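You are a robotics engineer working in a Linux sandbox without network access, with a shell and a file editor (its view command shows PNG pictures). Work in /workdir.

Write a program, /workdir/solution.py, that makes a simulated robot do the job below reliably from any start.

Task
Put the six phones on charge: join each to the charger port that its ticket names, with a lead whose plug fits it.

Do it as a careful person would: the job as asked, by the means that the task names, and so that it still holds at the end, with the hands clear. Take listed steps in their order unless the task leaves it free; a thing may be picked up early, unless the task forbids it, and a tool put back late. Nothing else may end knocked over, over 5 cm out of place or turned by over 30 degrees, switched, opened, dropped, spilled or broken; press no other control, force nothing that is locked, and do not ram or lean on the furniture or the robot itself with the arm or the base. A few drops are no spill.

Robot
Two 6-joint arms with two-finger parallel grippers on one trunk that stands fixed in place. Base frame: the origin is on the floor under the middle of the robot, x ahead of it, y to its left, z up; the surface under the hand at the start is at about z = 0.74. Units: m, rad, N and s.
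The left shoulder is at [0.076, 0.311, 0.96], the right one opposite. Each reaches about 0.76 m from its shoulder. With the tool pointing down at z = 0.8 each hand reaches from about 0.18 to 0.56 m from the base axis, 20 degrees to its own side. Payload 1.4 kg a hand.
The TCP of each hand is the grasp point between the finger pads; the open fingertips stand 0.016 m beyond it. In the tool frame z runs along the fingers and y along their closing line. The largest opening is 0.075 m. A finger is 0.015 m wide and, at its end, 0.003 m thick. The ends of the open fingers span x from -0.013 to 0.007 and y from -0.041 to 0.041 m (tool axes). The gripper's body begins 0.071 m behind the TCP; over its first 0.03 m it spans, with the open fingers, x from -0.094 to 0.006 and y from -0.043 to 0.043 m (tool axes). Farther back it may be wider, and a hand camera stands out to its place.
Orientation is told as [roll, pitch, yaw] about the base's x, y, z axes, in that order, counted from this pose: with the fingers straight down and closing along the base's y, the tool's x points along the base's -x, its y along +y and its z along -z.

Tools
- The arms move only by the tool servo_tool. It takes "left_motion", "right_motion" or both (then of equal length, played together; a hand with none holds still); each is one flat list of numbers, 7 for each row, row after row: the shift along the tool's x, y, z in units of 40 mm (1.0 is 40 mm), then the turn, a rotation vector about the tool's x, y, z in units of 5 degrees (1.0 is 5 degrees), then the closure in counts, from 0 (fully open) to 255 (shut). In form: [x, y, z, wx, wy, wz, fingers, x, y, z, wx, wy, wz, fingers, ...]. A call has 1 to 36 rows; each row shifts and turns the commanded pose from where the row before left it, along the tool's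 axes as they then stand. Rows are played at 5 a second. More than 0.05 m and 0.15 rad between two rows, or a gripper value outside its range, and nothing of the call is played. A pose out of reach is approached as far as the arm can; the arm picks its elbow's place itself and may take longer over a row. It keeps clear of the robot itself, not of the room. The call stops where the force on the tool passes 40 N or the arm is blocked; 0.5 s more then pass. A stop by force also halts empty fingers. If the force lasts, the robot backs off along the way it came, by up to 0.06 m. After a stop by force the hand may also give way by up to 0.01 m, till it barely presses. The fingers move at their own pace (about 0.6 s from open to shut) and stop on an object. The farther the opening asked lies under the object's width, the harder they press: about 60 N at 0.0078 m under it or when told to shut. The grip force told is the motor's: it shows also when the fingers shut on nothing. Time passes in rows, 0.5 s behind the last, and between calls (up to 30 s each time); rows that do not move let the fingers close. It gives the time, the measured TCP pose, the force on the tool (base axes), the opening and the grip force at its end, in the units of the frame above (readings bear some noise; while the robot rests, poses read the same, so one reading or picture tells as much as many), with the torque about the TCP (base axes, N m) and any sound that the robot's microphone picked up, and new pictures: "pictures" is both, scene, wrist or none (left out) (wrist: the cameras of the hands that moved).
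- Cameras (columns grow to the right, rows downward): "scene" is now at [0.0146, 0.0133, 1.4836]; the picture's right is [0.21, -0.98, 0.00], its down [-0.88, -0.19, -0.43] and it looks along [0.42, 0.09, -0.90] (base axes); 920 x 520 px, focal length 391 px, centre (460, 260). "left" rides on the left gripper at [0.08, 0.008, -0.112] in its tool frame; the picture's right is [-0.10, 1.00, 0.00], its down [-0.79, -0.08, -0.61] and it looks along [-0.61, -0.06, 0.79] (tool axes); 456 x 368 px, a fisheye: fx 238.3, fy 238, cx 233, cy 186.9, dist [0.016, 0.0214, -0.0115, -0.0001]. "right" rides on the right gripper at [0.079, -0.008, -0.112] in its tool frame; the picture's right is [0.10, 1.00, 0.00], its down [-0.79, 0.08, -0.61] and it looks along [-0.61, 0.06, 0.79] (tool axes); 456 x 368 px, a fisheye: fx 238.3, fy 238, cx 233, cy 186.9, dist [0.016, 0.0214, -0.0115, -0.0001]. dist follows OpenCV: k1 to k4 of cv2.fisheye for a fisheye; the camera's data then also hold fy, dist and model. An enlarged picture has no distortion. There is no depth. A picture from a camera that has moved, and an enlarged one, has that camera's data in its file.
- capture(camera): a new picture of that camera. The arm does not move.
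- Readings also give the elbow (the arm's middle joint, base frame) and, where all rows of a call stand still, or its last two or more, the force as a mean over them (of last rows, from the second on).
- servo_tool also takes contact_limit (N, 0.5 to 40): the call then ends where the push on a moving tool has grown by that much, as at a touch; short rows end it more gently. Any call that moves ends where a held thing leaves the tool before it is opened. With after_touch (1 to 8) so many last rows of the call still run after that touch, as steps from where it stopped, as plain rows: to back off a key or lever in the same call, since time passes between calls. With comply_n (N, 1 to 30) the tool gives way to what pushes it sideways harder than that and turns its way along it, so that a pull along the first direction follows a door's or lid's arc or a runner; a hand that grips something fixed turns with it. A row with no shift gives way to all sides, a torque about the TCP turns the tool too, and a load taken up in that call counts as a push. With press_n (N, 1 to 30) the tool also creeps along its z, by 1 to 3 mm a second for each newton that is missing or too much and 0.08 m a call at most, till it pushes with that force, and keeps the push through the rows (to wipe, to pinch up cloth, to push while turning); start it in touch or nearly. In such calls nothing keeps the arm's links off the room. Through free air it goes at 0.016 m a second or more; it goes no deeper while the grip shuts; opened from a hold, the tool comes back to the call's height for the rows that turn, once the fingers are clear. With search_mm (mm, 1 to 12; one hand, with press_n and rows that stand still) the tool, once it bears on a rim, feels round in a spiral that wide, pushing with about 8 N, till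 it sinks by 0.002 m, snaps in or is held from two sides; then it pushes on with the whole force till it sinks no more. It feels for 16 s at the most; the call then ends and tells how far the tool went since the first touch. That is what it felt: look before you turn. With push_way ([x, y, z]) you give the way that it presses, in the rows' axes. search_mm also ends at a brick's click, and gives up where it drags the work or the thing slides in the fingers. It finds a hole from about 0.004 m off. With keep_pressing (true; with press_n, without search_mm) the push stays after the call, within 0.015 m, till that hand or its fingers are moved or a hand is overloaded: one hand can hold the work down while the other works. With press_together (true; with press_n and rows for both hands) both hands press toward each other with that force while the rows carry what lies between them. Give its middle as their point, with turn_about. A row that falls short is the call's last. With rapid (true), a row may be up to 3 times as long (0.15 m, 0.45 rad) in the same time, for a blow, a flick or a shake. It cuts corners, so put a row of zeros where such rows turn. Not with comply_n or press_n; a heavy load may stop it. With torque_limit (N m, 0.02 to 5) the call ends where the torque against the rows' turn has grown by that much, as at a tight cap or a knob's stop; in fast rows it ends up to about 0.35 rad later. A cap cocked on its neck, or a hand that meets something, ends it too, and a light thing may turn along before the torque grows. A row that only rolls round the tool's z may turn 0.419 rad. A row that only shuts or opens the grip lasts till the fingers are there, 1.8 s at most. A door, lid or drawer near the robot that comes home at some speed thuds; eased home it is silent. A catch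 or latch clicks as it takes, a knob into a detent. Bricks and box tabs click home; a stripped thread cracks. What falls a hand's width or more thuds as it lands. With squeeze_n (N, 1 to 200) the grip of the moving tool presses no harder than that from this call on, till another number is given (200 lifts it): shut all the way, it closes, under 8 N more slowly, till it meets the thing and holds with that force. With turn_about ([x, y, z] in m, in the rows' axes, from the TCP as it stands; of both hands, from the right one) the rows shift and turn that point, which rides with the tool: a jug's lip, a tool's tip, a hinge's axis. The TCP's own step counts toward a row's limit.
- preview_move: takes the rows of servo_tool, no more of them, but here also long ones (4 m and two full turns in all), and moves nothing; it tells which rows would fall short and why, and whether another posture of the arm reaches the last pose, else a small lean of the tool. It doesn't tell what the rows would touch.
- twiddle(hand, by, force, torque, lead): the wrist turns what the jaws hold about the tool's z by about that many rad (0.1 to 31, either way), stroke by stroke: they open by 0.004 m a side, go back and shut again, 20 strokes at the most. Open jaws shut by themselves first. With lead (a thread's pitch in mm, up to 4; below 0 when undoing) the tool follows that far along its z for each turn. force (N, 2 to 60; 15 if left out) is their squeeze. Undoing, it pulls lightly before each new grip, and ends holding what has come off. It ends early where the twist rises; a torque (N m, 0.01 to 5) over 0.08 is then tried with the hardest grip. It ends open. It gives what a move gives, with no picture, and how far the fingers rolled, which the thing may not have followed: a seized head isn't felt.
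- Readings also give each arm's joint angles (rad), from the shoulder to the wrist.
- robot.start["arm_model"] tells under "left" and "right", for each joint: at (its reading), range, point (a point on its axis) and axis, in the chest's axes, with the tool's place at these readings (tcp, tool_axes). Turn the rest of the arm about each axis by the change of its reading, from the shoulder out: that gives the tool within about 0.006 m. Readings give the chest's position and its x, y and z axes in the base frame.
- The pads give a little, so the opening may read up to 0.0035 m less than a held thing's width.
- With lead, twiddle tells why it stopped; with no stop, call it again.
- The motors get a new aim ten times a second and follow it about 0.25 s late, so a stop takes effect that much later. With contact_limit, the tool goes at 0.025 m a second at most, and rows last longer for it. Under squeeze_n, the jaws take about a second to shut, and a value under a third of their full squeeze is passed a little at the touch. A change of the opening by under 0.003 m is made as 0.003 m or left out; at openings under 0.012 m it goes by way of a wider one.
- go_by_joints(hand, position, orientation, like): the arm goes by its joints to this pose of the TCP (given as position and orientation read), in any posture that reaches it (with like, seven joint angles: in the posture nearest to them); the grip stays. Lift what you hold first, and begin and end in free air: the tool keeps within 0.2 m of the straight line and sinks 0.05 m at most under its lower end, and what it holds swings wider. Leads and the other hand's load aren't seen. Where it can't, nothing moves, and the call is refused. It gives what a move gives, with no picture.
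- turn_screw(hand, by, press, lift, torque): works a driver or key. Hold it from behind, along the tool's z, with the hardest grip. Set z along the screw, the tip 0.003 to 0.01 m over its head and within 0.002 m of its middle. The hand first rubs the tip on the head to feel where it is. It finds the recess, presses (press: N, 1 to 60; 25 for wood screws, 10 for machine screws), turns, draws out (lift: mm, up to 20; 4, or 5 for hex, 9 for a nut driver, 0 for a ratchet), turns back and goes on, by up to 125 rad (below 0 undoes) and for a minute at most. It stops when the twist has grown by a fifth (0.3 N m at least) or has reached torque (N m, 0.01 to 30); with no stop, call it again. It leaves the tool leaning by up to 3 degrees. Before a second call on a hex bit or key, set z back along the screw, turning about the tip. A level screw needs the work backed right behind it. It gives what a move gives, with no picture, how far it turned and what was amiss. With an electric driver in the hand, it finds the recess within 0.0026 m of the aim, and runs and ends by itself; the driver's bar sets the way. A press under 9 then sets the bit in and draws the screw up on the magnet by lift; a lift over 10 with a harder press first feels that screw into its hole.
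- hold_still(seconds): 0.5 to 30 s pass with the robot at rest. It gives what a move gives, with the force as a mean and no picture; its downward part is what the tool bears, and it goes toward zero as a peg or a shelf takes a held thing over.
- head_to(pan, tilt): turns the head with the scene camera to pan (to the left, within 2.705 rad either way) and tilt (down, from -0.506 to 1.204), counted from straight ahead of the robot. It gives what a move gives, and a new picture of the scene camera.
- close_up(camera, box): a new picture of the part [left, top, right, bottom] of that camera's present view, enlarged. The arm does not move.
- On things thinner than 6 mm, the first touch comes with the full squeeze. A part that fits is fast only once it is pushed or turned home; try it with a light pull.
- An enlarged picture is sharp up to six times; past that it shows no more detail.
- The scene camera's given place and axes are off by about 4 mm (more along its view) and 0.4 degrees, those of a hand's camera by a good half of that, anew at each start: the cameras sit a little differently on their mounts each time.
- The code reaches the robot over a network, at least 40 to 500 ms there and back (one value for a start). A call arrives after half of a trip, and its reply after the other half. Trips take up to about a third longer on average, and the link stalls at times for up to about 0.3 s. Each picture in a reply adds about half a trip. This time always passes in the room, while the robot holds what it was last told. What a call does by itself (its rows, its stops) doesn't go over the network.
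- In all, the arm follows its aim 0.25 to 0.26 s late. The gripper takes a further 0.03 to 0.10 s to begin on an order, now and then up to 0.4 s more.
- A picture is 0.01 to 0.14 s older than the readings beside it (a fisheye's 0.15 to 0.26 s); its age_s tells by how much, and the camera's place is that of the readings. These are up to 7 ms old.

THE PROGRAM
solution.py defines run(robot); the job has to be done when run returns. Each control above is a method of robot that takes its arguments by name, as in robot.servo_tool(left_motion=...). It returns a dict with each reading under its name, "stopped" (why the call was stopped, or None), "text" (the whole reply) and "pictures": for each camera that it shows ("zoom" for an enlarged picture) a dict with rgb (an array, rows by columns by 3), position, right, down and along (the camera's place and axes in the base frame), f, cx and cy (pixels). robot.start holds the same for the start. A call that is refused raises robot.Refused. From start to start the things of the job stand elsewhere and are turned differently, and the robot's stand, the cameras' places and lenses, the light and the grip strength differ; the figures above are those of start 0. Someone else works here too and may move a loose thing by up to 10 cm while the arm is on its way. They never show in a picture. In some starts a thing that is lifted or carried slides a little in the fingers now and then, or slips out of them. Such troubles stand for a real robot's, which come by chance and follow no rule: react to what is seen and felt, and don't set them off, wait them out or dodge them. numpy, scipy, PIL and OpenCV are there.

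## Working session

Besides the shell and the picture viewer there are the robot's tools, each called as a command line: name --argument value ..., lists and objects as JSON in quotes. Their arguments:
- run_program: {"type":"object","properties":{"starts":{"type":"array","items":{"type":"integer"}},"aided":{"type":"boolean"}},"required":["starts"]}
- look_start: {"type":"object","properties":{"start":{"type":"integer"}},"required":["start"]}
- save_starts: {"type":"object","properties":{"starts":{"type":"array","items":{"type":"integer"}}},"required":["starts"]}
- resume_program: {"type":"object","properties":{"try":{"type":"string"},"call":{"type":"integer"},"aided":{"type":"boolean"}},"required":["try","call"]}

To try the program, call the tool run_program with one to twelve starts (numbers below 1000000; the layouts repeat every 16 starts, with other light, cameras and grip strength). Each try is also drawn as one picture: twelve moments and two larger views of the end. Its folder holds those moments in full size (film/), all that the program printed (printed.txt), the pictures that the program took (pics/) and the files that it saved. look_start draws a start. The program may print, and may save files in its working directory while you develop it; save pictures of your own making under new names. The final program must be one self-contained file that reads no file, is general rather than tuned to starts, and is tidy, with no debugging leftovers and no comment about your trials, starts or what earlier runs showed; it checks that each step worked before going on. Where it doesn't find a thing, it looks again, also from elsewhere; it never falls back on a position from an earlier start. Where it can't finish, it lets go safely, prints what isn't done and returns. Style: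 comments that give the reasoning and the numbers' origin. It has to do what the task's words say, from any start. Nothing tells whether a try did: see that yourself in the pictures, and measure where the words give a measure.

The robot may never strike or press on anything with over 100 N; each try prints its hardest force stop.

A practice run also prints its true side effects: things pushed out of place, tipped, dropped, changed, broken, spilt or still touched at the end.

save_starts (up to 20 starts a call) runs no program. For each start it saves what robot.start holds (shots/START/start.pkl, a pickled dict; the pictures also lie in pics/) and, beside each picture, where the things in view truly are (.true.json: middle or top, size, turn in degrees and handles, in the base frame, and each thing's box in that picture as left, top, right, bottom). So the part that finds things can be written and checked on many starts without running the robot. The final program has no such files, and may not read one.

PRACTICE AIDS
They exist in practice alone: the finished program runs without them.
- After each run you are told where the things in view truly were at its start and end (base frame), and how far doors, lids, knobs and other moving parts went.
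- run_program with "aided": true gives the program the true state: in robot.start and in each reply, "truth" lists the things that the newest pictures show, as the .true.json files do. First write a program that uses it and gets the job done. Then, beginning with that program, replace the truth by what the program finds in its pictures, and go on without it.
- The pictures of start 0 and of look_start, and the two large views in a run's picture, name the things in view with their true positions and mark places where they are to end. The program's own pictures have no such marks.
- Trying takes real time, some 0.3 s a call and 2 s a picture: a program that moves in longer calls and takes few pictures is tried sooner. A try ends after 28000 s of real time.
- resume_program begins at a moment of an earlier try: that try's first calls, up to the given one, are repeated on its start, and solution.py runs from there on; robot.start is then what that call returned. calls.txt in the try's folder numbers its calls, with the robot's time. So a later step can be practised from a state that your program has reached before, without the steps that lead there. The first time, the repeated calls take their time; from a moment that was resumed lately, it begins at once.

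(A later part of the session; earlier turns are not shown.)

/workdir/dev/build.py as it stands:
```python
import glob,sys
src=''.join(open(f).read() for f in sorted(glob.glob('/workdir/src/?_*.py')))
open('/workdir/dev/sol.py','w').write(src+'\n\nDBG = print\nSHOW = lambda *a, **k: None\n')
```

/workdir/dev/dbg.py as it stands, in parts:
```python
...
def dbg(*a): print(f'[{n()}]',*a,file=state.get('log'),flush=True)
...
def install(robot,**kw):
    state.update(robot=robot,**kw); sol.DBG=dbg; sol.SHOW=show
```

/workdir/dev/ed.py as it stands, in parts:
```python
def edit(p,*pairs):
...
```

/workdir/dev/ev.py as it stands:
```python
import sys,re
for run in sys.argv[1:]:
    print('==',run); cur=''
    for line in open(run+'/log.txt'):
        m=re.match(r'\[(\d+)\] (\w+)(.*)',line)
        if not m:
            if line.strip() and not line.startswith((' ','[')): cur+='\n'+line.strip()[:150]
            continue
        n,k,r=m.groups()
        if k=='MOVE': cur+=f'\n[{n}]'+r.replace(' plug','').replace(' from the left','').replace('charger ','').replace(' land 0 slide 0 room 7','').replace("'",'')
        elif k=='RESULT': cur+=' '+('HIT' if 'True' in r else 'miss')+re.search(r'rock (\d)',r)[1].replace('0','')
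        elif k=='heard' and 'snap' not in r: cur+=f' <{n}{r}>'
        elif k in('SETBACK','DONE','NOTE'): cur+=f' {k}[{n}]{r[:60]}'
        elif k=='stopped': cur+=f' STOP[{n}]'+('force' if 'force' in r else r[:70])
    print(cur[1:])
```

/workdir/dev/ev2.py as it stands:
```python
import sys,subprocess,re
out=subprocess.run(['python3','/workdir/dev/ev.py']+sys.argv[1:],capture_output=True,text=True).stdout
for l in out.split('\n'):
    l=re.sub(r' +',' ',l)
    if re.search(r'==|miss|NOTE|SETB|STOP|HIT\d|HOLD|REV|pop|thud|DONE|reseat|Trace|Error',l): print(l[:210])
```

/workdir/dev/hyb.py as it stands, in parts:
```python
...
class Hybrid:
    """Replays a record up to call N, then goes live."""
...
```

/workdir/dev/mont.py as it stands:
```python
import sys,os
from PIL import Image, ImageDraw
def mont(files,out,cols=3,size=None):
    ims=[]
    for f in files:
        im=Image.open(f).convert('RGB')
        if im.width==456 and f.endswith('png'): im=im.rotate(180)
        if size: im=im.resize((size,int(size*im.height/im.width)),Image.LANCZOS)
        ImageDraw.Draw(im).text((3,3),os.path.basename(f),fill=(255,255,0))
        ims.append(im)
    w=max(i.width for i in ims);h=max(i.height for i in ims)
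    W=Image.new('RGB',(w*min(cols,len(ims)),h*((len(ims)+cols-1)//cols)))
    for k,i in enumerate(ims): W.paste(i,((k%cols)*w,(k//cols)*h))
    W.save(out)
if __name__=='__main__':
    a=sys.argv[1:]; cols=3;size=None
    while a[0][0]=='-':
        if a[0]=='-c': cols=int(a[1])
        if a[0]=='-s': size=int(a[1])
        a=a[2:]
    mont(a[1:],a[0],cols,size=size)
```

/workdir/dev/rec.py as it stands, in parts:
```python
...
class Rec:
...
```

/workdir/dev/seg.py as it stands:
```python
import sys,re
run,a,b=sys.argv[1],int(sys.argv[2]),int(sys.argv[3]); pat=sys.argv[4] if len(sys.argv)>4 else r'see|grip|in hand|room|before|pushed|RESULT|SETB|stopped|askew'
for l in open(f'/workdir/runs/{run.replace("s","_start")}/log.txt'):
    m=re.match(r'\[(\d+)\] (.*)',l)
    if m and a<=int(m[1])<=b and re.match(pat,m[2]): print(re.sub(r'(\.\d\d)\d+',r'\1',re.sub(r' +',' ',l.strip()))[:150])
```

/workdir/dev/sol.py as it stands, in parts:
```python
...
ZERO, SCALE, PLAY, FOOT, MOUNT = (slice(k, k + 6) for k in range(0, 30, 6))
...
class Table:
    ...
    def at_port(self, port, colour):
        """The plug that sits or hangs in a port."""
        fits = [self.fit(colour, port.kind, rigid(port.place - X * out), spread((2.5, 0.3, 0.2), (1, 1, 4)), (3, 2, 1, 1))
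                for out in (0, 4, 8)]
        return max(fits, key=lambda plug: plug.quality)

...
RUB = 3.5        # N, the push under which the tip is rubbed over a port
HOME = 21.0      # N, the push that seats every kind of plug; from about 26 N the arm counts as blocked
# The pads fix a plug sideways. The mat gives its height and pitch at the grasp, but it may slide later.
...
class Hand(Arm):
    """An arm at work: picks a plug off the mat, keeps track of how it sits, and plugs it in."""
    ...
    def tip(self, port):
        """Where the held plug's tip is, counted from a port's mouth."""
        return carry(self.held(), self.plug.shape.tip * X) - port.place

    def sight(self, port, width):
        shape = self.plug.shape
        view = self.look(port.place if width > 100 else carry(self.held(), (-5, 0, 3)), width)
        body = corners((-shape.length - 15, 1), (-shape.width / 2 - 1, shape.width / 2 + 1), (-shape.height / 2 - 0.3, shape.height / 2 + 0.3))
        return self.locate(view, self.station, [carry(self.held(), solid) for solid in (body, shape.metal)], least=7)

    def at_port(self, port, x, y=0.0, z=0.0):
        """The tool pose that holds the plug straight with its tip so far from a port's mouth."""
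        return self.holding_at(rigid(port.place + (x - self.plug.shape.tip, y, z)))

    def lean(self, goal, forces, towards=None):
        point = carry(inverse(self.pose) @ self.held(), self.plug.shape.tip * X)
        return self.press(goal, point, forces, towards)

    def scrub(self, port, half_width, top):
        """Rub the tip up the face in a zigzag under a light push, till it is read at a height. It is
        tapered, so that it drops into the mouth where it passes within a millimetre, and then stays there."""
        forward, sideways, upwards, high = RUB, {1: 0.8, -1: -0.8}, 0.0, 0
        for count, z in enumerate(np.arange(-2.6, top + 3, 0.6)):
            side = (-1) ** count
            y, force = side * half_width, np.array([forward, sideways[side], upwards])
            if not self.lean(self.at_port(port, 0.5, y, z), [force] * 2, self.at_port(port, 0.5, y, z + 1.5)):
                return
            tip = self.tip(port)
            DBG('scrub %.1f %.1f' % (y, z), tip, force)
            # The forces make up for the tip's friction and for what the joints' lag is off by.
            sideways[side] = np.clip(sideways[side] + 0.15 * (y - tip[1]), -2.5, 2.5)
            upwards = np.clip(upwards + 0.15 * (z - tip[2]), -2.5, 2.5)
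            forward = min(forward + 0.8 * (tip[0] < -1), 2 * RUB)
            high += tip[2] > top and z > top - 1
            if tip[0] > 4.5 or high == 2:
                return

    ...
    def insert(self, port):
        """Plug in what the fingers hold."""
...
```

View /workdir/v/a.png

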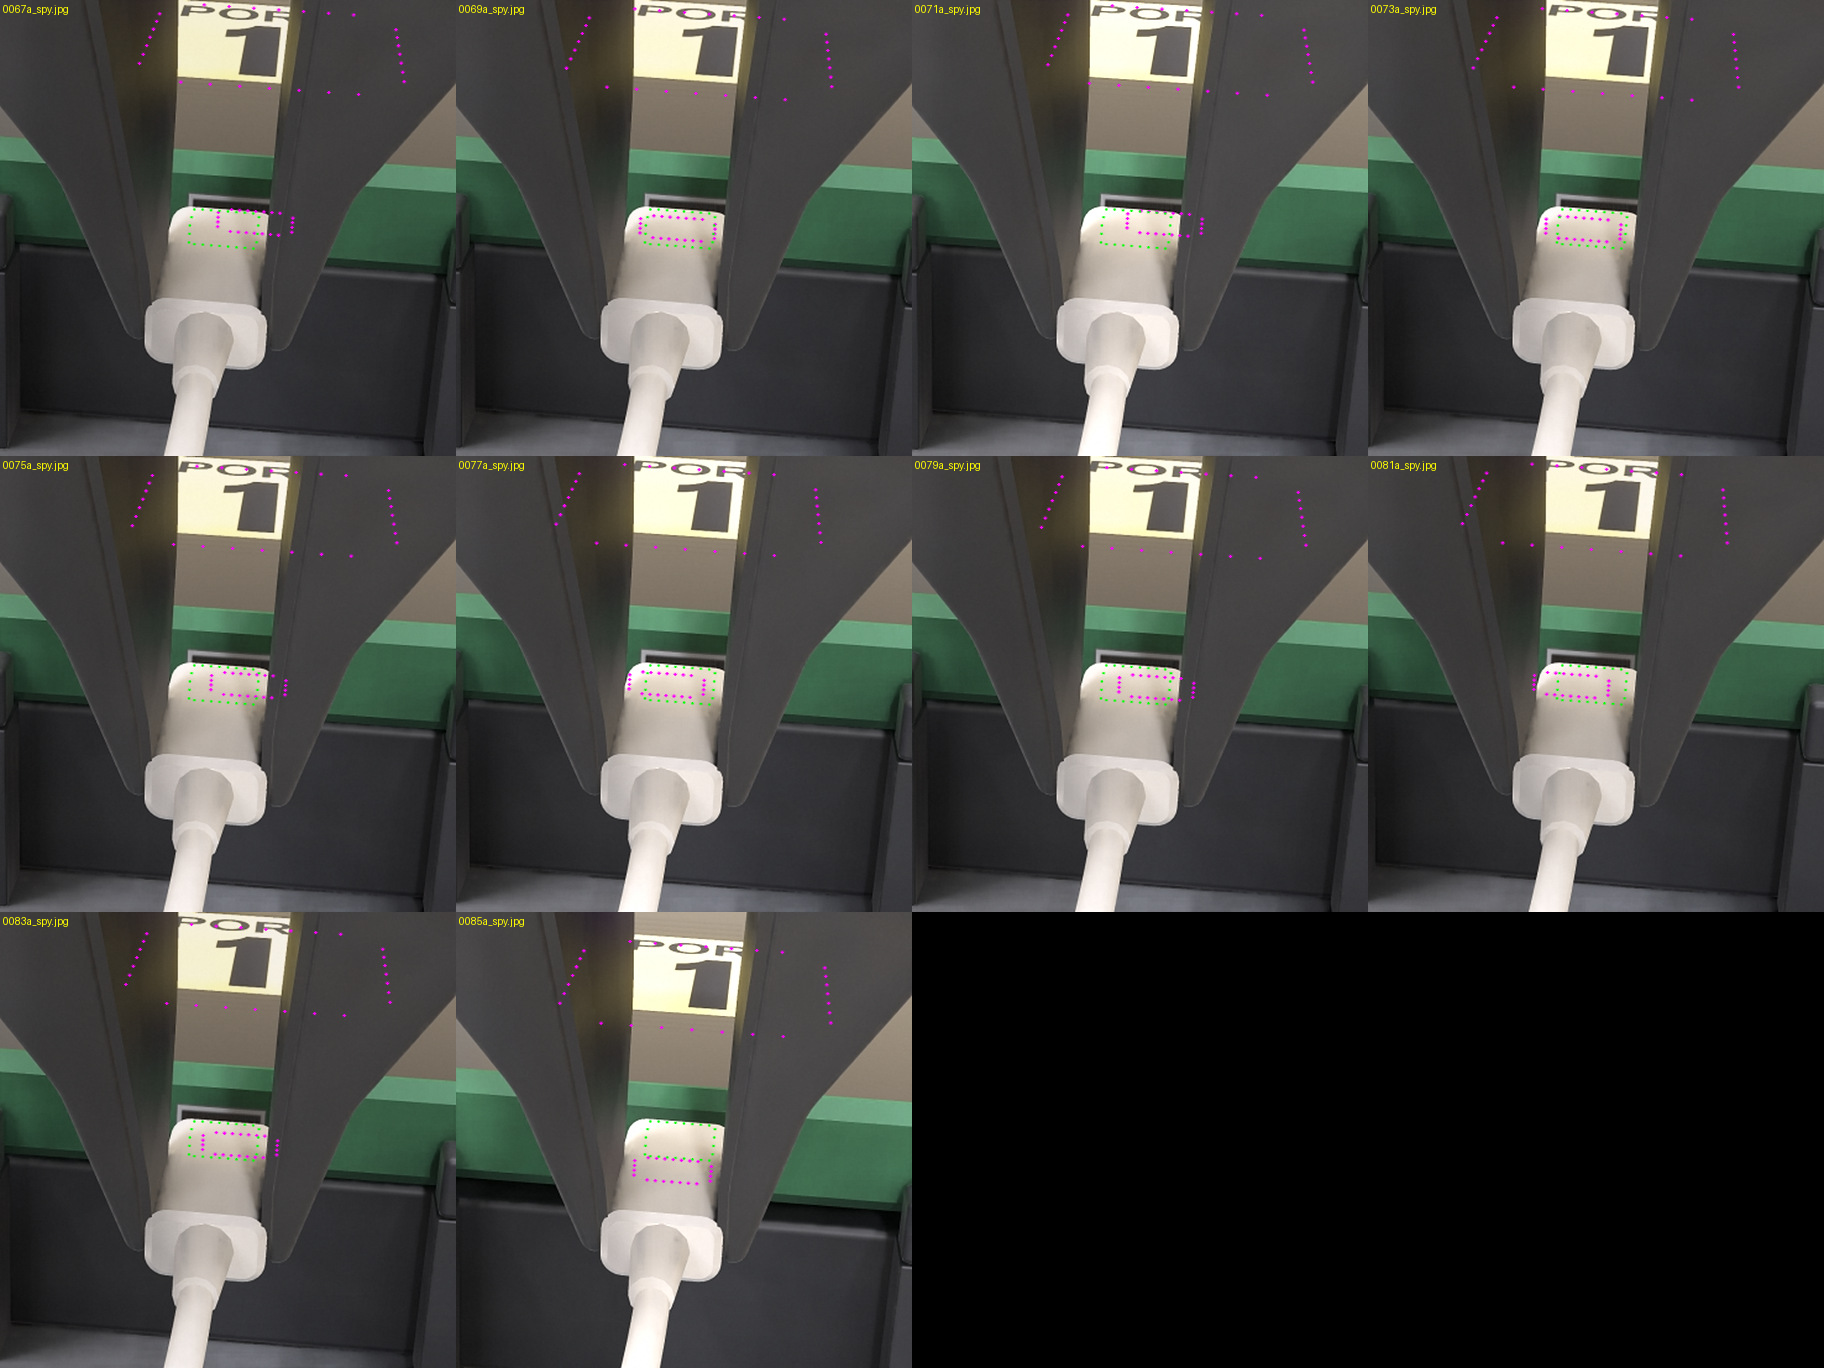

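```bash
cd /workdir && cat > dev/t23.py <<'E'
import re,sys,glob,numpy as np
rows=[]
for run in sys.argv[1:]:
    cur=[];side=None
    for l in open(run+'/log.txt'):
        m=re.match(r'\[(\d+)\] (.*)',l)
        if not m: continue
        t=m[2]
        if t.startswith('locate'): side=t.split()[1]
        if t.startswith('before'): cur=[]; n0=m[1]; pushes=[]
        if t.startswith('scrub'): cur.append([float(v) for v in re.findall(r'-?\d+\.?\d*',t)])
        if t.startswith('RESULT') and cur:
            rows.append((run[5:].replace('_start','s'),n0,side,t.split()[2],t.endswith('True'),np.array(cur),int(t.split()[5]))); cur=[]
for kind in ('small','wide','pin'):
    r=[x for x in rows if x[3]==kind]
    print(kind,len(r),'miss',sum(not x[4] for x in r),'deep',sum(x[5][-1,2]>4.5 for x in r),'rocked',sum(x[4] and x[6]>0 for x in r))
if 1:
  for x in rows:
    if x[3]=='small' and x[0].startswith('029'): a=x[5]; print(x[0],x[1],x[2][0],'OK ' if x[4] else 'MISS','x',' '.join('%.1f'%v for v in a[:,2]),'| z',' '.join('%.1f'%v for v in a[:,4]))
E
python3 dev/t23.py runs/02[789]* | cut -c1-150
```

```text
Traceback (most recent call last):
  File "/workdir/dev/t23.py", line 13, in <module>
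    rows.append((run[5:].replace('_start','s'),n0,side,t.split()[2],t.endswith('True'),np.array(cur),int(t.split()[5]))); cur=[]
                                                                                                     ~~~^^^^^^^^^^^^^^
ValueError: invalid literal for int() with base 10: '[10.68'
```

```bash
cd /workdir && sed -i "s/int(t.split()\[5\]))/int((re.findall(r'rock (\\\\d)',t)+[0])[0]))/" dev/t23.py && python3 dev/t23.py runs/02[789]* | cut -c1-140
```

```text
small 98 miss 38 deep 10 rocked 1
wide 123 miss 26 deep 12 rocked 2
pin 44 miss 16 deep 26 rocked 1
029s1 67 l OK  x 2.1 2.9 2.4 2.9 2.3 2.6 2.4 2.6 2.2 2.7 | z -0.5 0.2 -0.0 0.2 0.5 0.4 0.5 0.7 0.7 0.8
029s1 229 l OK  x 1.0 -0.1 0.8 0.1 0.9 -0.1 1.0 | z -1.8 -1.8 -0.5 -0.6 1.2 0.4 1.0
029s1 308 r MISS x 0.9 2.6 1.5 2.5 1.6 1.8 0.5 1.7 | z -1.1 0.3 -0.3 0.3 0.3 0.4 1.2 1.3
029s1 326 r MISS x 1.3 2.9 1.5 3.0 1.4 2.4 1.0 2.0 1.6 1.9 1.1 2.2 | z 0.2 1.3 0.0 1.1 0.5 1.0 0.9 1.0 1.7 0.7 3.5 2.8
029s1 348 r OK  x 1.1 2.6 1.2 2.6 1.2 | z -0.9 0.5 -0.7 0.3 0.3
029s1 423 r OK  x 1.4 2.5 1.7 2.1 1.6 1.6 | z -0.1 1.0 0.4 0.9 0.8 0.9
029s10 64 l OK  x 2.1 0.8 2.1 0.9 1.8 0.7 2.0 | z 0.8 0.2 1.4 -0.1 1.3 0.5 1.6
029s10 177 r OK  x 0.4 0.9 0.7 1.3 0.7 1.0 | z -1.6 -0.7 -1.0 1.2 0.7 1.1
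029s10 335 r OK  x 0.7 1.7 0.8 2.0 0.7 1.8 1.1 | z 0.4 0.8 0.1 0.9 0.4 0.8 0.8
029s10 445 l OK  x 1.5 1.9 1.7 2.1 1.6 2.0 | z 0.6 0.2 0.5 1.3 0.8 1.5
029s11 64 r MISS x 1.4 2.7 1.6 2.8 2.0 2.8 1.8 2.8 | z -0.4 0.5 -0.2 0.4 0.2 0.5 0.8 1.0
029s11 82 r MISS x 1.6 2.7 1.4 2.5 1.5 2.5 1.8 2.8 1.7 2.4 1.2 | z -0.9 0.0 -0.6 0.0 -0.1 -0.1 0.4 -0.1 0.9 2.0 3.6
029s11 103 r MISS x 1.3 2.4 1.5 2.5 1.6 2.0 1.3 | z -0.9 -0.6 -0.8 -0.3 0.3 -0.5 0.5
029s11 120 r MISS x 1.6 2.2 1.2 2.8 1.6 2.8 1.6 2.7 1.8 2.6 1.4 2.6 1.5 2.4 | z -0.5 0.2 -0.5 -0.1 -0.6 0.2 -0.0 0.3 0.9 0.9 2.1 1.9 4.7 7.1
029s11 207 r MISS x 1.3 2.4 1.4 1.9 0.9 1.8 1.1 1.7 1.0 | z -0.1 0.5 0.4 0.6 0.2 0.7 1.0 0.5 1.2
029s11 226 r MISS x 0.4 1.6 0.2 0.9 0.1 1.0 -0.1 1.3 0.2 0.7 0.1 0.6 -0.1 | z -0.0 0.8 0.1 0.8 -0.2 0.7 0.7 0.8 1.4 0.6 2.0 2.2 3.5
029s11 249 r OK  x 0.1 2.1 0.7 2.1 0.9 | z -0.9 0.9 -0.1 0.5 0.6
029s11 365 l OK  x -0.2 0.4 0.1 0.5 -0.0 0.6 0.1 0.5 0.6 0.8 | z -1.9 -1.4 -1.3 -0.6 -0.6 -0.4 0.3 0.4 1.2 1.2
029s11 558 r OK  x 1.0 1.9 1.0 1.7 1.2 1.8 1.3 1.8 1.2 | z -0.8 -0.2 -0.3 0.0 0.1 0.1 0.7 0.9 1.0
029s11 652 l OK  x 1.4 0.5 1.9 1.0 1.9 1.1 1.6 | z -1.1 -1.2 -0.0 0.2 0.6 0.9 1.1
029s5 105 l OK  x 0.9 1.6 1.1 1.5 1.8 1.4 1.4 | z -0.8 -0.6 -0.6 -0.4 0.9 0.7 1.0
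029s5 274 l OK  x 2.7 1.9 2.7 1.6 2.7 1.6 2.7 1.5 | z -0.4 -0.5 0.0 -0.3 0.4 -0.1 0.8 0.9
029s5 314 r OK  x 1.3 3.0 1.6 3.0 1.8 2.8 1.6 | z -0.5 0.7 -0.1 0.6 0.4 0.9 1.1
029s5 431 r OK  x 1.6 1.9 1.4 2.0 1.2 1.6 1.1 | z -0.1 -0.2 0.9 1.0 0.9 0.7 1.1
029s8 102 l OK  x 1.3 0.2 1.7 0.7 1.7 0.9 1.5 1.0 1.2 | z -0.3 -0.6 -0.1 -0.3 0.1 0.5 0.6 1.4 1.4
029s8 142 r OK  x 0.9 2.1 1.1 2.2 1.4 2.8 1.7 | z 0.0 0.3 -0.0 0.5 0.5 0.8 0.9
029s8 374 l OK  x 1.6 2.1 1.5 2.1 1.6 2.3 1.3 | z -1.3 -1.1 -1.2 -0.7 -0.3 1.4 1.2
029s8 489 r OK  x 0.6 1.7 1.1 1.6 1.1 1.6 1.2 | z -0.8 0.5 0.2 0.5 0.8 0.7 1.0
029s9 105 r OK  x 0.8 1.2 1.1 1.2 1.0 1.2 1.3 1.3 1.1 1.3 | z -1.1 -0.8 0.1 0.4 0.2 0.4 0.6 0.6 1.1 1.1
029s9 257 l OK  x 1.9 0.5 1.6 0.6 1.7 1.0 1.4 1.2 | z -0.7 -1.5 -0.5 -0.6 -0.1 0.8 0.6 1.1
029s9 355 l OK  x 2.1 2.8 2.4 3.0 2.3 2.7 | z 0.4 0.3 0.5 1.2 1.1 1.3
029s9 395 r MISS x -3.0 -1.3 -1.8 -0.9 -1.4 -0.6 -1.0 -0.1 3.7 4.0 | z -4.4 -3.3 -3.1 -2.4 -2.5 -1.9 -1.6 -1.4 4.2 6.3
029s9 415 r MISS x -4.8 -3.1 -3.5 -2.3 -2.8 -1.7 -2.6 | z -3.8 -2.9 -2.9 -2.2 -2.3 -2.0 -1.6
029s9 433 r MISS x -4.7 -3.0 -3.9 -2.3 -3.0 | z -4.0 -3.1 -3.2 -2.8 -2.1
029s9 449 r MISS x -4.7 -3.0 -3.7 -2.2 -3.5 | z -4.2 -3.2 -3.5 -2.4 -1.9
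029s9 773 r MISS x 1.4 2.2 1.2 2.0 1.2 1.7 1.3 | z 0.2 0.2 0.2 0.6 1.0 0.1 1.4
029s9 790 r MISS x 1.9 2.8 1.7 2.3 1.9 2.3 1.5 2.4 1.1 2.0 1.0 2.7 1.9 | z 0.4 0.6 0.2 0.3 0.9 -0.1 1.3 0.6 1.7 1.4 1.9 4.1 5.5
029s9 813 r OK  x 2.2 2.7 1.9 2.5 1.9 2.5 1.8 | z 0.9 0.3 0.7 -0.1 1.1 0.1 1.8
```

```bash
cd /workdir && cat dev/ed.py && python3 - <<'E'
import sys; sys.path.insert(0,'dev')
from ed import edit
edit('g_hand.py',
("""            if not self.lean(self.at_port(port, 0.5, y, z), [force] * 2, self.at_port(port, 0.5, y, z + 1.5)):
""","""            if not self.lean(self.at_port(port, 0.5, y, z), force + np.outer((0, 0, 0.5, 1, 1, 0.5, 0), JAB * X), self.at_port(port, 0.5, y, z + 1.5)):
"""),
("""HOME = 21.0 ""","""JAB = 7.0        # N more for a moment after each stroke, so that a tip which has caught goes in before it is rubbed out again
HOME = 21.0 """))
E
python3 dev/build.py; cat > solution.py <<'E'
import sys,time; sys.path.insert(0,'/workdir/dev')
import sol, dbg, hyb
from sol import *
def run(robot):
    R=hyb.Hybrid('/workdir/runs/029_start11',64,robot); dbg.install(R,log=open('log.txt','w'))
    def stop(self,*a): raise SystemExit
    Hand.back_out=stop; Hand.let_go=stop
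    try: sol.run(R)
    except SystemExit: pass
E
```

```text
def edit(p,*pairs):
    p='/workdir/src/'+p; s=open(p).read()
    for a,b in pairs:
        if isinstance(a,tuple):
            i=s.index(a[0]); j=s.index(a[1],i) if a[1] else len(s); s=s[:i]+b+s[j:]
        else:
            assert s.count(a)==1,(p,a,s.count(a)); s=s.replace(a,b)
    open(p,'w').write(s)
```

resume_program --try "029_start11" --call 64

```text
start 11: the program ran to its end; ended at 141 s after 10 calls; force stops 0; side effects: ch lead white b is still touched; picture: runs/031_start11/film.png
truly, at the start (base frame, m): white lead middle [0.324, -0.053, 0.742]; white wide plug middle [0.461, -0.001, 0.744], turned -79.0 degrees; white small plug middle [0.463, -0.041, 0.744], turned -81.0 degrees; black lead middle [0.351, 0.432, 0.742]; black wide plug middle [0.476, 0.364, 0.744], turned -127.0 degrees; black pin plug middle [0.455, 0.327, 0.744], turned -127.0 degrees; yellow lead middle [0.374, -0.27, 0.742]; yellow wide plug middle [0.505, -0.212, 0.744], turned -74.0 degrees; yellow small plug middle [0.517, -0.252, 0.744], turned -74.0 degrees; teal lead middle [0.298, 0.17, 0.742]; teal wide plug middle [0.433, 0.217, 0.744], turned -79.0 degrees; teal small plug middle [0.442, 0.176, 0.744], turned -79.0 degrees; pink lead middle [0.384, 0.128, 0.742]; pink wide plug middle [0.517, 0.176, 0.744], turned -116.0 degrees; pink small plug middle [0.499, 0.138, 0.744], turned -116.0 degrees; brown lead middle [0.308, -0.093, 0.744]
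truly, at the end (base frame, m): white lead middle [0.363, -0.089, 0.748]; white wide plug middle [0.462, -0.001, 0.744], turned -81.0 degrees; white small plug middle [0.531, -0.146, 0.773], turned -91.0 degrees; black lead middle [0.351, 0.432, 0.742]; black wide plug middle [0.476, 0.364, 0.744], turned -127.0 degrees; black pin plug middle [0.455, 0.327, 0.744], turned -127.0 degrees; yellow lead middle [0.374, -0.27, 0.742]; yellow wide plug middle [0.505, -0.212, 0.744], turned -74.0 degrees; yellow small plug middle [0.517, -0.252, 0.744], turned -74.0 degrees; teal lead middle [0.298, 0.17, 0.742]; teal wide plug middle [0.433, 0.217, 0.744], turned -79.0 degrees; teal small plug middle [0.442, 0.176, 0.744], turned -79.0 degrees; pink lead middle [0.384, 0.128, 0.742]; pink wide plug middle [0.517, 0.176, 0.744], turned -116.0 degrees; pink small plug middle [0.499, 0.138, 0.744], turned -116.0 degrees; brown lead middle [0.305, -0.109, 0.744]
```

```bash
cd /workdir && cut -c1-120 runs/031_start11/log.txt | tail -12
```

```text
[64] before [-6.7  -1.12 -4.17]
[66] scrub 2.5 -2.6 [ 2.49  3.38 -0.13] [3.5 0.8 0. ]
[67] scrub -2.5 -2.0 [ 3.73 -1.43  0.28] [ 3.5  -0.8  -0.37]
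[68] scrub 2.5 -1.4 [2.7  2.2  0.28] [ 3.5   0.67 -0.71]
[69] scrub -2.5 -0.8 [ 3.63 -1.77  0.5 ] [ 3.5  -0.96 -0.96]
[70] scrub 2.5 -0.2 [2.84 2.6  0.42] [ 3.5   0.71 -1.16]
[71] scrub -2.5 0.4 [ 3.57 -1.92  0.52] [ 3.5  -1.07 -1.25]
[72] scrub 2.5 1.0 [2.89 2.23 1.31] [ 3.5   0.7  -1.27]
[73] scrub -2.5 1.6 [ 3.58 -2.17  0.76] [ 3.5  -1.16 -1.32]
[74] heard snap
[74] pushed 21.0 0 [7.43 1.87 1.16]
[74] RESULT white small plug rock 0 [7.43 1.87 1.16] True
```

```bash
cd /workdir && cat > solution.py <<'E'
import sys,time; sys.path.insert(0,'/workdir/dev')
import sol
from sol import *
from rec import Rec
import dbg
def run(robot):
    robot=Rec(robot); dbg.install(robot,log=open('log.txt','w')); t0=time.time()
    lean=Hand.lean; scrub=Hand.scrub; st={}
    def spy(self,goal,forces,towards=None):
        r=lean(self,goal,forces,towards)
        if towards is not None:
            keep=self.errors.copy(),self.doubt.copy(); show=sol.SHOW; sol.SHOW=lambda *a:None
            self.doubt[PLAY,PLAY]+=np.eye(6)*0.004**2
            ok=self.sight(st['port'],200); dbg.dbg('true',self.tip(st['port']),ok)
            self.errors,self.doubt=keep; sol.SHOW=show
        return r
    def scrub2(self,port,*a): st['port']=port; return scrub(self,port,*a)
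    Hand.lean=spy; Hand.scrub=scrub2
    sol.run(robot)
    print('T %.0f'%(time.time()-t0))
E
```

```text
(no output)
```

run_program --starts '[13,14,15,28]'

```text
start 13: the program ran to its end; ended at 748 s after 536 calls; force stops 0; side effects: none; picture: runs/032_start13/film.png
truly, at the start (base frame, m): white lead middle [0.296, -0.05, 0.742]; white wide plug middle [0.435, -0.016, 0.744], turned -85.0 degrees; white small plug middle [0.439, -0.058, 0.744], turned -85.0 degrees; black lead middle [0.276, 0.336, 0.742]; black wide plug middle [0.409, 0.284, 0.744], turned -120.0 degrees; black pin plug middle [0.392, 0.245, 0.744], turned -120.0 degrees; yellow lead middle [0.376, -0.353, 0.742]; yellow wide plug middle [0.502, -0.285, 0.744], turned -71.0 degrees; yellow small plug middle [0.517, -0.325, 0.744], turned -71.0 degrees; teal lead middle [0.377, 0.2, 0.742]; teal wide plug middle [0.512, 0.248, 0.744], turned -79.0 degrees; teal small plug middle [0.52, 0.206, 0.744], turned -79.0 degrees; pink lead middle [0.319, 0.078, 0.742]; pink wide plug middle [0.462, 0.069, 0.744], turned -102.0 degrees; pink small plug middle [0.454, 0.028, 0.744], turned -102.0 degrees; brown lead middle [0.388, -0.228, 0.742]
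truly, at the end (base frame, m): white lead middle [0.405, -0.023, 0.754]; white wide plug middle [0.531, 0.105, 0.772], turned -90.0 degrees; white small plug middle [0.531, -0.146, 0.772], turned -90.0 degrees; black lead middle [0.427, 0.135, 0.754]; black wide plug middle [0.53, 0.003, 0.772], turned -90.0 degrees; black pin plug middle [0.535, 0.272, 0.772], turned -90.0 degrees; yellow lead middle [0.419, -0.142, 0.756]; yellow wide plug middle [0.53, -0.031, 0.772], turned -90.0 degrees; yellow small plug middle [0.531, -0.234, 0.772], turned -90.0 degrees; teal lead middle [0.435, 0.214, 0.752]; teal wide plug middle [0.53, 0.071, 0.772], turned -90.0 degrees; teal small plug middle [0.531, 0.36, 0.772], turned -90.0 degrees; pink lead middle [0.425, 0.059, 0.751]; pink wide plug middle [0.53, -0.065, 0.772], turned -90.0 degrees; pink small plug middle [0.532, 0.185, 0.772], turned -90.0 degrees; brown lead middle [0.445, -0.144, 0.756]
T 583

start 14: the program ran to its end; ended at 1065 s after 773 calls; force stops 0; side effects: none; picture: runs/032_start14/film.png
truly, at the start (base frame, m): white lead middle [0.277, -0.007, 0.742]; white wide plug middle [0.417, 0.018, 0.744], turned -88.0 degrees; white small plug middle [0.42, -0.024, 0.744], turned -88.0 degrees; black lead middle [0.276, 0.271, 0.743]; black wide plug middle [0.409, 0.336, 0.744], turned -76.0 degrees; black pin plug middle [0.415, 0.294, 0.744], turned -70.0 degrees; yellow lead middle [0.328, -0.378, 0.742]; yellow wide plug middle [0.428, -0.276, 0.744], turned -53.0 degrees; yellow small plug middle [0.454, -0.309, 0.744], turned -53.0 degrees; teal lead middle [0.31, 0.264, 0.743]; teal wide plug middle [0.435, 0.197, 0.744], turned -123.0 degrees; teal small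 plug middle [0.411, 0.162, 0.744], turned -128.0 degrees; pink lead middle [0.361, 0.067, 0.742]; pink wide plug middle [0.5, 0.038, 0.744], turned -110.0 degrees; pink small plug middle [0.486, -0.002, 0.744], turned -110.0 degrees; brown lead middle [0.312, -0.179, 0.742]
truly, at the end (base frame, m): white lead middle [0.406, -0.017, 0.752]; white wide plug middle [0.531, 0.105, 0.772], turned -90.0 degrees; white small plug middle [0.531, -0.146, 0.772], turned -90.0 degrees; black lead middle [0.444, 0.159, 0.758]; black wide plug middle [0.53, 0.003, 0.773], turned -90.0 degrees; black pin plug middle [0.535, 0.271, 0.772], turned -89.0 degrees; yellow lead middle [0.4, -0.143, 0.751]; yellow wide plug middle [0.53, -0.031, 0.772], turned -90.0 degrees; yellow small plug middle [0.532, -0.234, 0.772], turned -90.0 degrees; teal lead middle [0.421, 0.235, 0.753]; teal wide plug middle [0.441, 0.079, 0.75], turned -155.0 degrees; teal small plug middle [0.531, 0.359, 0.772], turned -89.0 degrees; pink lead middle [0.437, 0.067, 0.751]; pink wide plug middle [0.53, -0.065, 0.772], turned -91.0 degrees; pink small plug middle [0.532, 0.186, 0.772], turned -89.0 degrees; brown lead middle [0.429, -0.146, 0.755]
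Not done: phone 1 from the left is not joined to charger port 2.
T 912

start 15: the program ran to its end; ended at 1391 s after 1041 calls; force stops 1, the hardest at 40 N; side effects: none; picture: runs/032_start15/film.png
truly, at the start (base frame, m): white lead middle [0.301, 0.007, 0.743]; white wide plug middle [0.446, 0.004, 0.744], turned -97.0 degrees; white small plug middle [0.435, -0.032, 0.744], turned -90.0 degrees; black lead middle [0.355, 0.33, 0.742]; black wide plug middle [0.498, 0.341, 0.744], turned -94.0 degrees; black pin plug middle [0.499, 0.298, 0.744], turned -94.0 degrees; yellow lead middle [0.295, -0.348, 0.742]; yellow wide plug middle [0.401, -0.251, 0.744], turned -56.0 degrees; yellow small plug middle [0.425, -0.286, 0.744], turned -56.0 degrees; teal lead middle [0.313, 0.243, 0.742]; teal wide plug middle [0.456, 0.228, 0.744], turned -104.0 degrees; teal small plug middle [0.446, 0.187, 0.744], turned -105.0 degrees; pink lead middle [0.312, 0.041, 0.742]; pink wide plug middle [0.445, 0.104, 0.744], turned -67.0 degrees; pink small plug middle [0.45, 0.06, 0.744], turned -69.0 degrees; brown lead middle [0.308, -0.181, 0.742]
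truly, at the end (base frame, m): white lead middle [0.36, -0.097, 0.747]; white wide plug middle [0.451, -0.028, 0.745], turned -93.0 degrees; white small plug middle [0.531, -0.146, 0.772], turned -90.0 degrees; black lead middle [0.316, 0.318, 0.742]; black wide plug middle [0.409, 0.337, 0.744], turned -116.0 degrees; black pin plug middle [0.49, 0.3, 0.744], turned -94.0 degrees; yellow lead middle [0.399, -0.135, 0.754]; yellow wide plug middle [0.53, -0.031, 0.772], turned -90.0 degrees; yellow small plug middle [0.532, -0.234, 0.772], turned -90.0 degrees; teal lead middle [0.248, 0.221, 0.742]; teal wide plug middle [0.366, 0.235, 0.745], turned -113.0 degrees; teal small plug middle [0.406, 0.198, 0.744], turned -97.0 degrees; pink lead middle [0.388, -0.083, 0.748]; pink wide plug middle [0.53, -0.065, 0.772], turned -90.0 degrees; pink small plug middle [0.442, 0.059, 0.744], turned -36.0 degrees; brown lead middle [0.429, -0.142, 0.753]
Not done: phone 1 from the left is not joined to charger port 2.
Not done: phone 2 from the left is not joined to charger port 4.
Not done: phone 3 from the left is not joined to charger port 6.
Not done: phone 4 from the left is not joined to charger port 1.
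T 970

start 28: the program ran to its end; ended at 821 s after 579 calls; force stops 0; side effects: none; picture: runs/032_start28/film.png
truly, at the start (base frame, m): white lead middle [0.379, -0.156, 0.743]; white wide plug middle [0.505, -0.099, 0.744], turned -72.0 degrees; white small plug middle [0.519, -0.139, 0.744], turned -72.0 degrees; black lead middle [0.33, 0.277, 0.742]; black wide plug middle [0.461, 0.33, 0.744], turned -77.0 degrees; black pin plug middle [0.478, 0.292, 0.744], turned -76.0 degrees; yellow lead middle [0.368, -0.276, 0.742]; yellow wide plug middle [0.487, -0.196, 0.744], turned -65.0 degrees; yellow small plug middle [0.506, -0.234, 0.744], turned -65.0 degrees; teal lead middle [0.335, 0.224, 0.743]; teal wide plug middle [0.477, 0.209, 0.744], turned -104.0 degrees; teal small plug middle [0.468, 0.168, 0.744], turned -105.0 degrees; pink lead middle [0.344, 0.103, 0.742]; pink wide plug middle [0.486, 0.116, 0.744], turned -93.0 degrees; pink small plug middle [0.485, 0.074, 0.744], turned -93.0 degrees; brown lead middle [0.293, -0.069, 0.742]
truly, at the end (base frame, m): white lead middle [0.404, -0.016, 0.753]; white wide plug middle [0.531, 0.105, 0.772], turned -90.0 degrees; white small plug middle [0.531, -0.146, 0.772], turned -90.0 degrees; black lead middle [0.423, 0.142, 0.754]; black wide plug middle [0.53, 0.003, 0.772], turned -90.0 degrees; black pin plug middle [0.535, 0.272, 0.772], turned -90.0 degrees; yellow lead middle [0.411, -0.156, 0.75]; yellow wide plug middle [0.531, -0.031, 0.772], turned -90.0 degrees; yellow small plug middle [0.531, -0.234, 0.772], turned -90.0 degrees; teal lead middle [0.438, 0.207, 0.756]; teal wide plug middle [0.53, 0.071, 0.772], turned -90.0 degrees; teal small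 plug middle [0.531, 0.359, 0.772], turned -89.0 degrees; pink lead middle [0.424, 0.087, 0.752]; pink wide plug middle [0.53, -0.065, 0.772], turned -92.0 degrees; pink small plug middle [0.532, 0.186, 0.772], turned -90.0 degrees; brown lead middle [0.43, -0.143, 0.753]
T 642
```

```bash
cd /workdir; python3 dev/ev2.py runs/032_start1[345] runs/032_start28 | cut -c1-200
```

```text
== runs/032_start13
[261] yellow wide [ -38. -302.] -4 port 5 [r] q1.49 HIT3
[503] black pin [-156. 232.] 63 phone 2 [l] q1.48 HIT DONE[536] 12
== runs/032_start14
[179] pink wide [-38. 22.] -49 port 6 [l] q1.48 miss HIT
[312] teal wide [-87. 149.] 21 port 2 [l] q1.16 land 0 slide 35 room -2 NOTE[312] tow left [-205. 141.] [-38. -11.] NOTE[319] tow grip 3.0
[328] teal small [-115. 126.] -4 phone 1 [l, r] q1.24 land -12 slide 12 room 1 NOTE[328] tow left [-178. 131.] [-39. 28.] NOTE[335] tow grip 2.4
[344] teal wide [-114. 137.] 7 port 2 [l, r] q1.27 land 6 slide 13 room 4 SETBACK[362] the teal wide plug sits badly in the fingers
[419] teal wide [-136. 39.] -87 port 2 [l] q1.26 land 12 slide 20 room -1 NOTE[419] tow left [-111. 140.] [70. 53.] NOTE[426] tow grip 2.2
[590] teal wide [-132. 40.] -95 port 2 [l] q1.31 land -12 slide 38 room -1 SETBACK[594] the teal wide plug is not where it was seen
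[601] teal wide [-132. 40.] -95 port 2 [l] q1.31 land -12 slide 38 room -0 NOTE[601] tow left [-122. 189.] [19. 40.] STOP[608]: stopped in row 1 (left hand): the held thing left the tool; the comm NOT
[617] teal wide [-100. 62.] -86 port 2 [l] q1.24 land 0 slide 23 room 1 SETBACK[621] the teal wide plug is not where it was seen
[628] teal wide [-100. 62.] -85 port 2 [l] q1.25 land 0 slide 25 room 1 SETBACK[632] the teal wide plug is not where it was seen
[639] teal wide [-100. 62.] -85 port 2 [l] q1.24 land 6 slide 25 room 0 NOTE[639] tow left [-106. 148.] [39. 60.] NOTE[646] tow grip 3.2 <647 pop> NOTE[655] lost charger port 4 black wide plug
[655] black wide [-57. 4.] -67 port 4 [l] q0.97 land -9 slide 41 room 3 HOLD4 SETBACK[673] the black wide plug sits badly in the fingers
[684] black wide [-133. -32.] -40 port 4 [l, r] q1.24 land 0 slide 15 room 7 SETBACK[700] the black wide plug sits badly in the fingers
[751] teal wide [-97. 62.] -82 port 2 [l] q1.08 land -42 slide 63 room 1 SETBACK[755] the teal wide plug is not where it was seen
[762] teal wide [-97. 63.] -82 port 2 [l] q1.08 land -42 slide 63 room 1 SETBACK[766] the teal wide plug is not where it was seen DONE[773] 11
== runs/032_start15
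[80] pink small [-88. 44.] 23 phone 3 [l, r] q1.50 SETBACK[84] the pink small plug is not where it was seen
[91] pink small [-88. 44.] 23 phone 3 [l, r] q1.50 SETBACK[95] the pink small plug is not where it was seen
[102] pink small [-88. 44.] 23 phone 3 [l, r] q1.50 SETBACK[106] the pink small plug is not where it was seen
[113] white wide [-98. -16.] -5 port 1 [l, r] q1.47 SETBACK[117] the white wide plug is not where it was seen
[171] white wide [-78. -22.] 18 port 1 [l, r] q1.47 SETBACK[175] the white wide plug is not where it was seen
[182] white wide [-78. -22.] 18 port 1 [l, r] q1.47 SETBACK[186] the white wide plug is not where it was seen
[193] black wide [-48. 320.] -4 port 4 [l] q1.46 land 0 slide 14 room 7 SETBACK[197] the black wide plug is not where it was seen
[204] black pin [-49. 278.] -4 phone 2 [l] q1.47 SETBACK[214] the fingers closed on something else than the black pin plu
[222] black wide [-48. 317.] -3 port 4 [l] q1.47 land 0 slide 13 room 7 SETBACK[226] the black wide plug is not where it was seen
[233] black pin [-49. 278.] -4 phone 2 [l] q1.48 SETBACK[243] the fingers closed on something else than the black pin plu
[251] black wide [-48. 313.] -4 port 4 [l] q1.47 land 0 slide 14 room 7 SETBACK[255] the black wide plug is not where it was seen
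[262] black pin [-49. 278.] -4 phone 2 [l] q1.48 SETBACK[272] the fingers closed on something else than the black pin plu
[280] teal wide [-90. 208.] -14 port 2 [l] q1.50 SETBACK[284] the teal wide plug is not where it was seen
[291] teal small [-98. 167.] -14 phone 1 [l] q1.50 SETBACK[295] the teal small plug is not where it was seen
[302] teal wide [-90. 208.] -14 port 2 [l] q1.49 SETBACK[306] the teal wide plug is not where it was seen
[313] teal small [-98. 167.] -14 phone 1 [l] q1.50 SETBACK[323] the fingers closed on something else than the teal small pl
[331] teal wide [-90. 205.] -14 port 2 [l] q1.50 SETBACK[335] the teal wide plug is not where it was seen
[342] teal small [-98. 167.] -14 phone 1 [l] q1.49 SETBACK[352] the fingers closed on something else than the teal small pl
[513] white wide [-65. -15.] 12 port 1 [l, r] q1.29 land 18 slide 0 room 4 SETBACK[517] the white wide plug is not where it was seen
[524] white wide [-65. -15.] 12 port 1 [l, r] q1.29 land 18 slide 0 room 4 NOTE[524] tow right [-114. -27.] [-26. -25.] STOP[531]: stopped in row 2 (right hand): the held thing left the tool; the com 
[539] white wide [-59. -13.] 18 port 1 [l, r] q1.45 land 18 slide 0 room 4 SETBACK[543] the white wide plug is not where it was seen
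[550] pink small [-100. 36.] 54 phone 3 [l, r] q1.50 SETBACK[554] the pink small plug is not where it was seen
[561] pink small [-100. 36.] 54 phone 3 [l, r] q1.50 NOTE[561] tow left [-115. 17.] [-26. -35.] NOTE[568] tow grip 1.4
[577] pink small [-100. 36.] 53 phone 3 [l, r] q1.50 SETBACK[581] the pink small plug is not where it was seen
[588] black wide [-48. 310.] -4 port 4 [l] q1.46 land 0 slide 13 room 7 SETBACK[592] the black wide plug is not where it was seen
[599] black pin [-49. 278.] -4 phone 2 [l] q1.47 land -24 slide 0 room 7 SETBACK[603] the black pin plug is not where it was seen
[610] black wide [-48. 309.] -4 port 4 [l] q1.46 land 0 slide 13 room 7 NOTE[610] tow left [-74. 311.] [-52. 4.] NOTE[617] tow grip 2.9
[626] black pin [-49. 278.] -4 phone 2 [l] q1.47 land -27 slide 0 room 7 NOTE[626] tow left [-73. 280.] [-52. 3.] NOTE[633] tow grip 2.9
[642] black pin [-51. 278.] -5 phone 2 [l] q1.47 SETBACK[646] the black pin plug is not where it was seen
[653] black wide [-94. 312.] -18 port 4 [l] q1.38 SETBACK[657] the black wide plug is not where it was seen
[664] teal wide [-89. 203.] -14 port 2 [l] q1.50 SETBACK[668] the teal wide plug is not where it was seen
[675] teal small [-98. 167.] -14 phone 1 [l] q1.50 SETBACK[685] the fingers closed on something else than the teal small pl
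[693] teal wide [-90. 200.] -14 port 2 [l] q1.50 NOTE[693] tow left [-115. 206.] [-50. 13.] NOTE[700] tow grip 2.0
[709] teal small [-98. 167.] -14 phone 1 [l] q1.49 NOTE[709] tow left [-122. 173.] [-50. 12.] STOP[716]: stopped in row 2 (left hand): the held thing left the tool; the comm NOTE[716] tow grip 0.0
[725] teal small [-113. 172.] -13 phone 1 [l] q1.50 SETBACK[729] the teal small plug is not where it was seen
[736] teal wide [-140. 204.] -29 port 2 [l] q1.50 land -9 slide 0 room 7 SETBACK[740] the teal wide plug is not where it was seen
[747] white wide [-59. -13.] 17 port 1 [l, r] q1.45 land 18 slide 0 room 4 SETBACK[751] the white wide plug is not where it was seen
[758] white wide [-59. -13.] 17 port 1 [l, r] q1.45 land 18 slide 0 room 4 NOTE[758] tow right [-178. -53.] [-53. -17.] NOTE[765] tow grip 2.9
[774] white wide [-94. -48.] -2 port 1 [l, r] q1.46 land -39 slide 61 room 3 SETBACK[778] the white wide plug is not where it was seen
[785] pink small [-100. 36.] 54 phone 3 [l, r] q1.50 SETBACK[789] the pink small plug is not where it was seen
[796] pink small [-100. 36.] 54 phone 3 [l, r] q1.50 NOTE[796] tow left [-115. 17.] [-31. -42.] NOTE[803] tow grip 2.3
[812] pink small [-100. 36.] 54 phone 3 [l, r] q1.50 SETBACK[816] the pink small plug is not where it was seen
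[823] black pin [-51. 278.] -5 phone 2 [l] q1.47 land 0 slide 13 room 7 SETBACK[827] the black pin plug is not where it was seen
[834] black wide [-94. 312.] -18 port 4 [l] q1.38 SETBACK[838] the black wide plug is not where it was seen
[845] black pin [-51. 278.] -5 phone 2 [l] q1.47 NOTE[845] tow left [-106. 283.] [-52. 4.] STOP[852]force NOTE[852] tow grip 14.7
[861] teal small [-114. 172.] -13 phone 1 [l] q1.49 SETBACK[865] the teal small plug is not where it was seen
[872] teal wide [-139. 204.] -30 port 2 [l] q1.50 land -9 slide 1 room 7 SETBACK[876] the teal wide plug is not where it was seen
[883] teal small [-114. 172.] -13 phone 1 [l] q1.49 NOTE[883] tow left [-157. 182.] [-51. 12.] <890 thud> NOTE[890] tow grip 2.7
[899] teal wide [-179. 216.] -22 port 2 [l] q1.49 NOTE[899] tow left [-203. 226.] [-48. 20.] NOTE[906] tow grip 1.7
[915] teal small [-138. 178.] -6 phone 1 [l] q1.50 SETBACK[919] the teal small plug is not where it was seen
[926] teal wide [-179. 216.] -22 port 2 [l] q1.49 SETBACK[930] the teal wide plug is not where it was seen
[937] black wide [-136. 318.] -26 port 4 [l] q1.36 NOTE[937] tow left [-159. 329.] [-47. 22.] NOTE[944] tow grip 2.5
[953] black pin [-58. 280.] -4 phone 2 [l] q1.47 SETBACK[957] the black pin plug is not where it was seen
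[964] black wide [-135. 318.] -25 port 4 [l] q1.37 SETBACK[968] the black wide plug is not where it was seen
[975] white wide [-94. -48.] -2 port 1 [l, r] q1.46 land -39 slide 61 room 3 SETBACK[979] the white wide plug is not where it was seen
[986] pink small [-100. 36.] 54 phone 3 [l, r] q1.50 SETBACK[990] the pink small plug is not where it was seen
[997] teal small [-138. 178.] -6 phone 1 [l] q1.50 SETBACK[1001] the teal small plug is not where it was seen
[1008] black pin [-58. 280.] -4 phone 2 [l] q1.46 SETBACK[1012] the black pin plug is not where it was seen
[1019] black wide [-136. 318.] -25 port 4 [l] q1.37 SETBACK[1023] the black wide plug is not where it was seen
[1030] teal wide [-179. 216.] -22 port 2 [l] q1.50 SETBACK[1034] the teal wide plug is not where it was seen DONE[1041] 6
== runs/032_start28
[252] white wide [ -40. -120.] 18 port 1 [r] q1.48 NOTE[264] handed over
[313] brown wide [-118. -136.] -20 port 3 [l, r] q0.82 land 3 slide 31 room -2 NOTE[313] tow right [-227. -75.] [-44. 28.] NOTE[320] tow grip 2.7
[485] black pin [-48. 286.] 38 phone 2 [l] q1.49 STOP[525]: stopped in row 11 (left hand): the arm was blocked; the commanded po HIT3
[535] black wide [-86. 306.] 26 port 4 [l] q1.44 land -21 slide 30 room 7 HIT DONE[579] 12
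```

```bash
cd /workdir && python3 dev/seg.py 032s15 0 90 'locate|tips|mat|see' | cut -c1-150; python3 dev/mont.py -c 4 v/a.png $(ls runs/032_start15/ov/00[0-3]*loc.jpg | head -8)
```

```text
[14] locate left at [-89. 6. 66.] n 161 share 0.92 d [ 15.39 -16.57 -11.5 ] [ 2.49 1.37 -0.01] sig [13.84 14.78 14.68]
[16] locate left at [-53. -4. 58.] n 148 share 0.80 d [-1.24 -2.97 0.72] [-0.07 0.1 -0.28] sig [1.61 1.79 1.88]
[17] locate left at [-53. -4. 59.] n 137 share 1.00 d [-0.02 -0.02 0.07] [ 0.03 -0.01 0.03] sig [0.31 0.3 0.31]
[17] tips left [-1.5 -0.68 -1.4 1.71] mount [-1.15 1.69 6.61] [0.04 0.04 0.13]
[19] locate left at [-60. 249. 61.] n 54 share 0.51 d [-0. 0. 0.] [0. 0. 0.] sig [4.17 4.33 4.55]
[21] locate left at [-145. 196. 61.] n 172 share 0.69 d [-2.79 -4.41 -0.33] [-0.7 0.07 0.26] sig [5.24 3.77 4.47]
[23] locate left at [-133. 61. 59.] n 40 share 0.26 d [-0. 0. 0.] [0. 0. 0.] sig [1.48 1.61 1.23]
[23] mat [151.73 147.64 148.09]
[29] locate right at [-95. -16. 65.] n 174 share 1.00 d [ 6.56 5.33 -10.15] [-0.85 0.4 -0.25] sig [13.99 15.08 14.82]
[31] locate right at [-53. 2. 57.] n 181 share 1.00 d [-1.82 2.55 0.35] [-0.12 0. 0.2 ] sig [1.86 1.96 2.57]
[32] locate right at [-53. 2. 57.] n 133 share 1.00 d [-0. 0.12 0.02] [ 0.01 -0.03 0. ] sig [0.25 0.24 0.31]
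[32] tips right [5. 0.76 4.8 1.27] mount [ 1.9 -4.29 1.33] [ 0.18 0.04 -0.12]
[34] locate right at [ -59. -247. 62.] n 111 share 1.00 d [-1.77 2.4 0.16] [ 0.26 0.08 -0.02] sig [4.23 3.76 4.49]
[36] locate right at [-134. -199. 64.] n 245 share 0.99 d [ 2.21 -1.34 0.68] [-0.13 -0.33 -0.27] sig [2.13 1.65 1.87]
[38] locate right at [-132. -62. 59.] n 136 share 1.00 d [ 0.59 -0.66 0.25] [ 0.19 0.06 -0.31] sig [1.39 1.61 1.26]
[38] mat [139.41 142.98 147.44]
[48] locate right at [-105. 83. 55.] n 240 share 0.97 d [ 0.35 0.82 -0.3 ] [-0.12 -0.13 0.22] sig [1.49 1.49 1.65]
[49] see pink wide plug share 1.00 [ 0.28 -0.41 -1.05 0.09 0.06 0.02]
[51] see pink wide plug share 1.00 [ 0.34 -1.62 -0.58 0.03 0.11 -0.21]
[62] locate right at [-47. -83. 41.] n 188 share 0.99 d [-0.79 1.4 0.29] [0.07 0.06 0.24] sig [1.21 1.25 1.28]
[64] locate right at [-33. -85. 40.] n 35 share 1.00 d [-0.25 0.86 0.05] [ 0.06 -0.01 0.11] sig [1.09 1.12 1.27]
[83] locate left at [-94. 40. 54.] n 165 share 0.71 d [0.76 0.35 0.35] [-0.15 -0.18 0.28] sig [1.32 1.4 1.2 ]
[84] see pink small plug share 0.00 [0. 0. 0. 0. 0. 0.]
```

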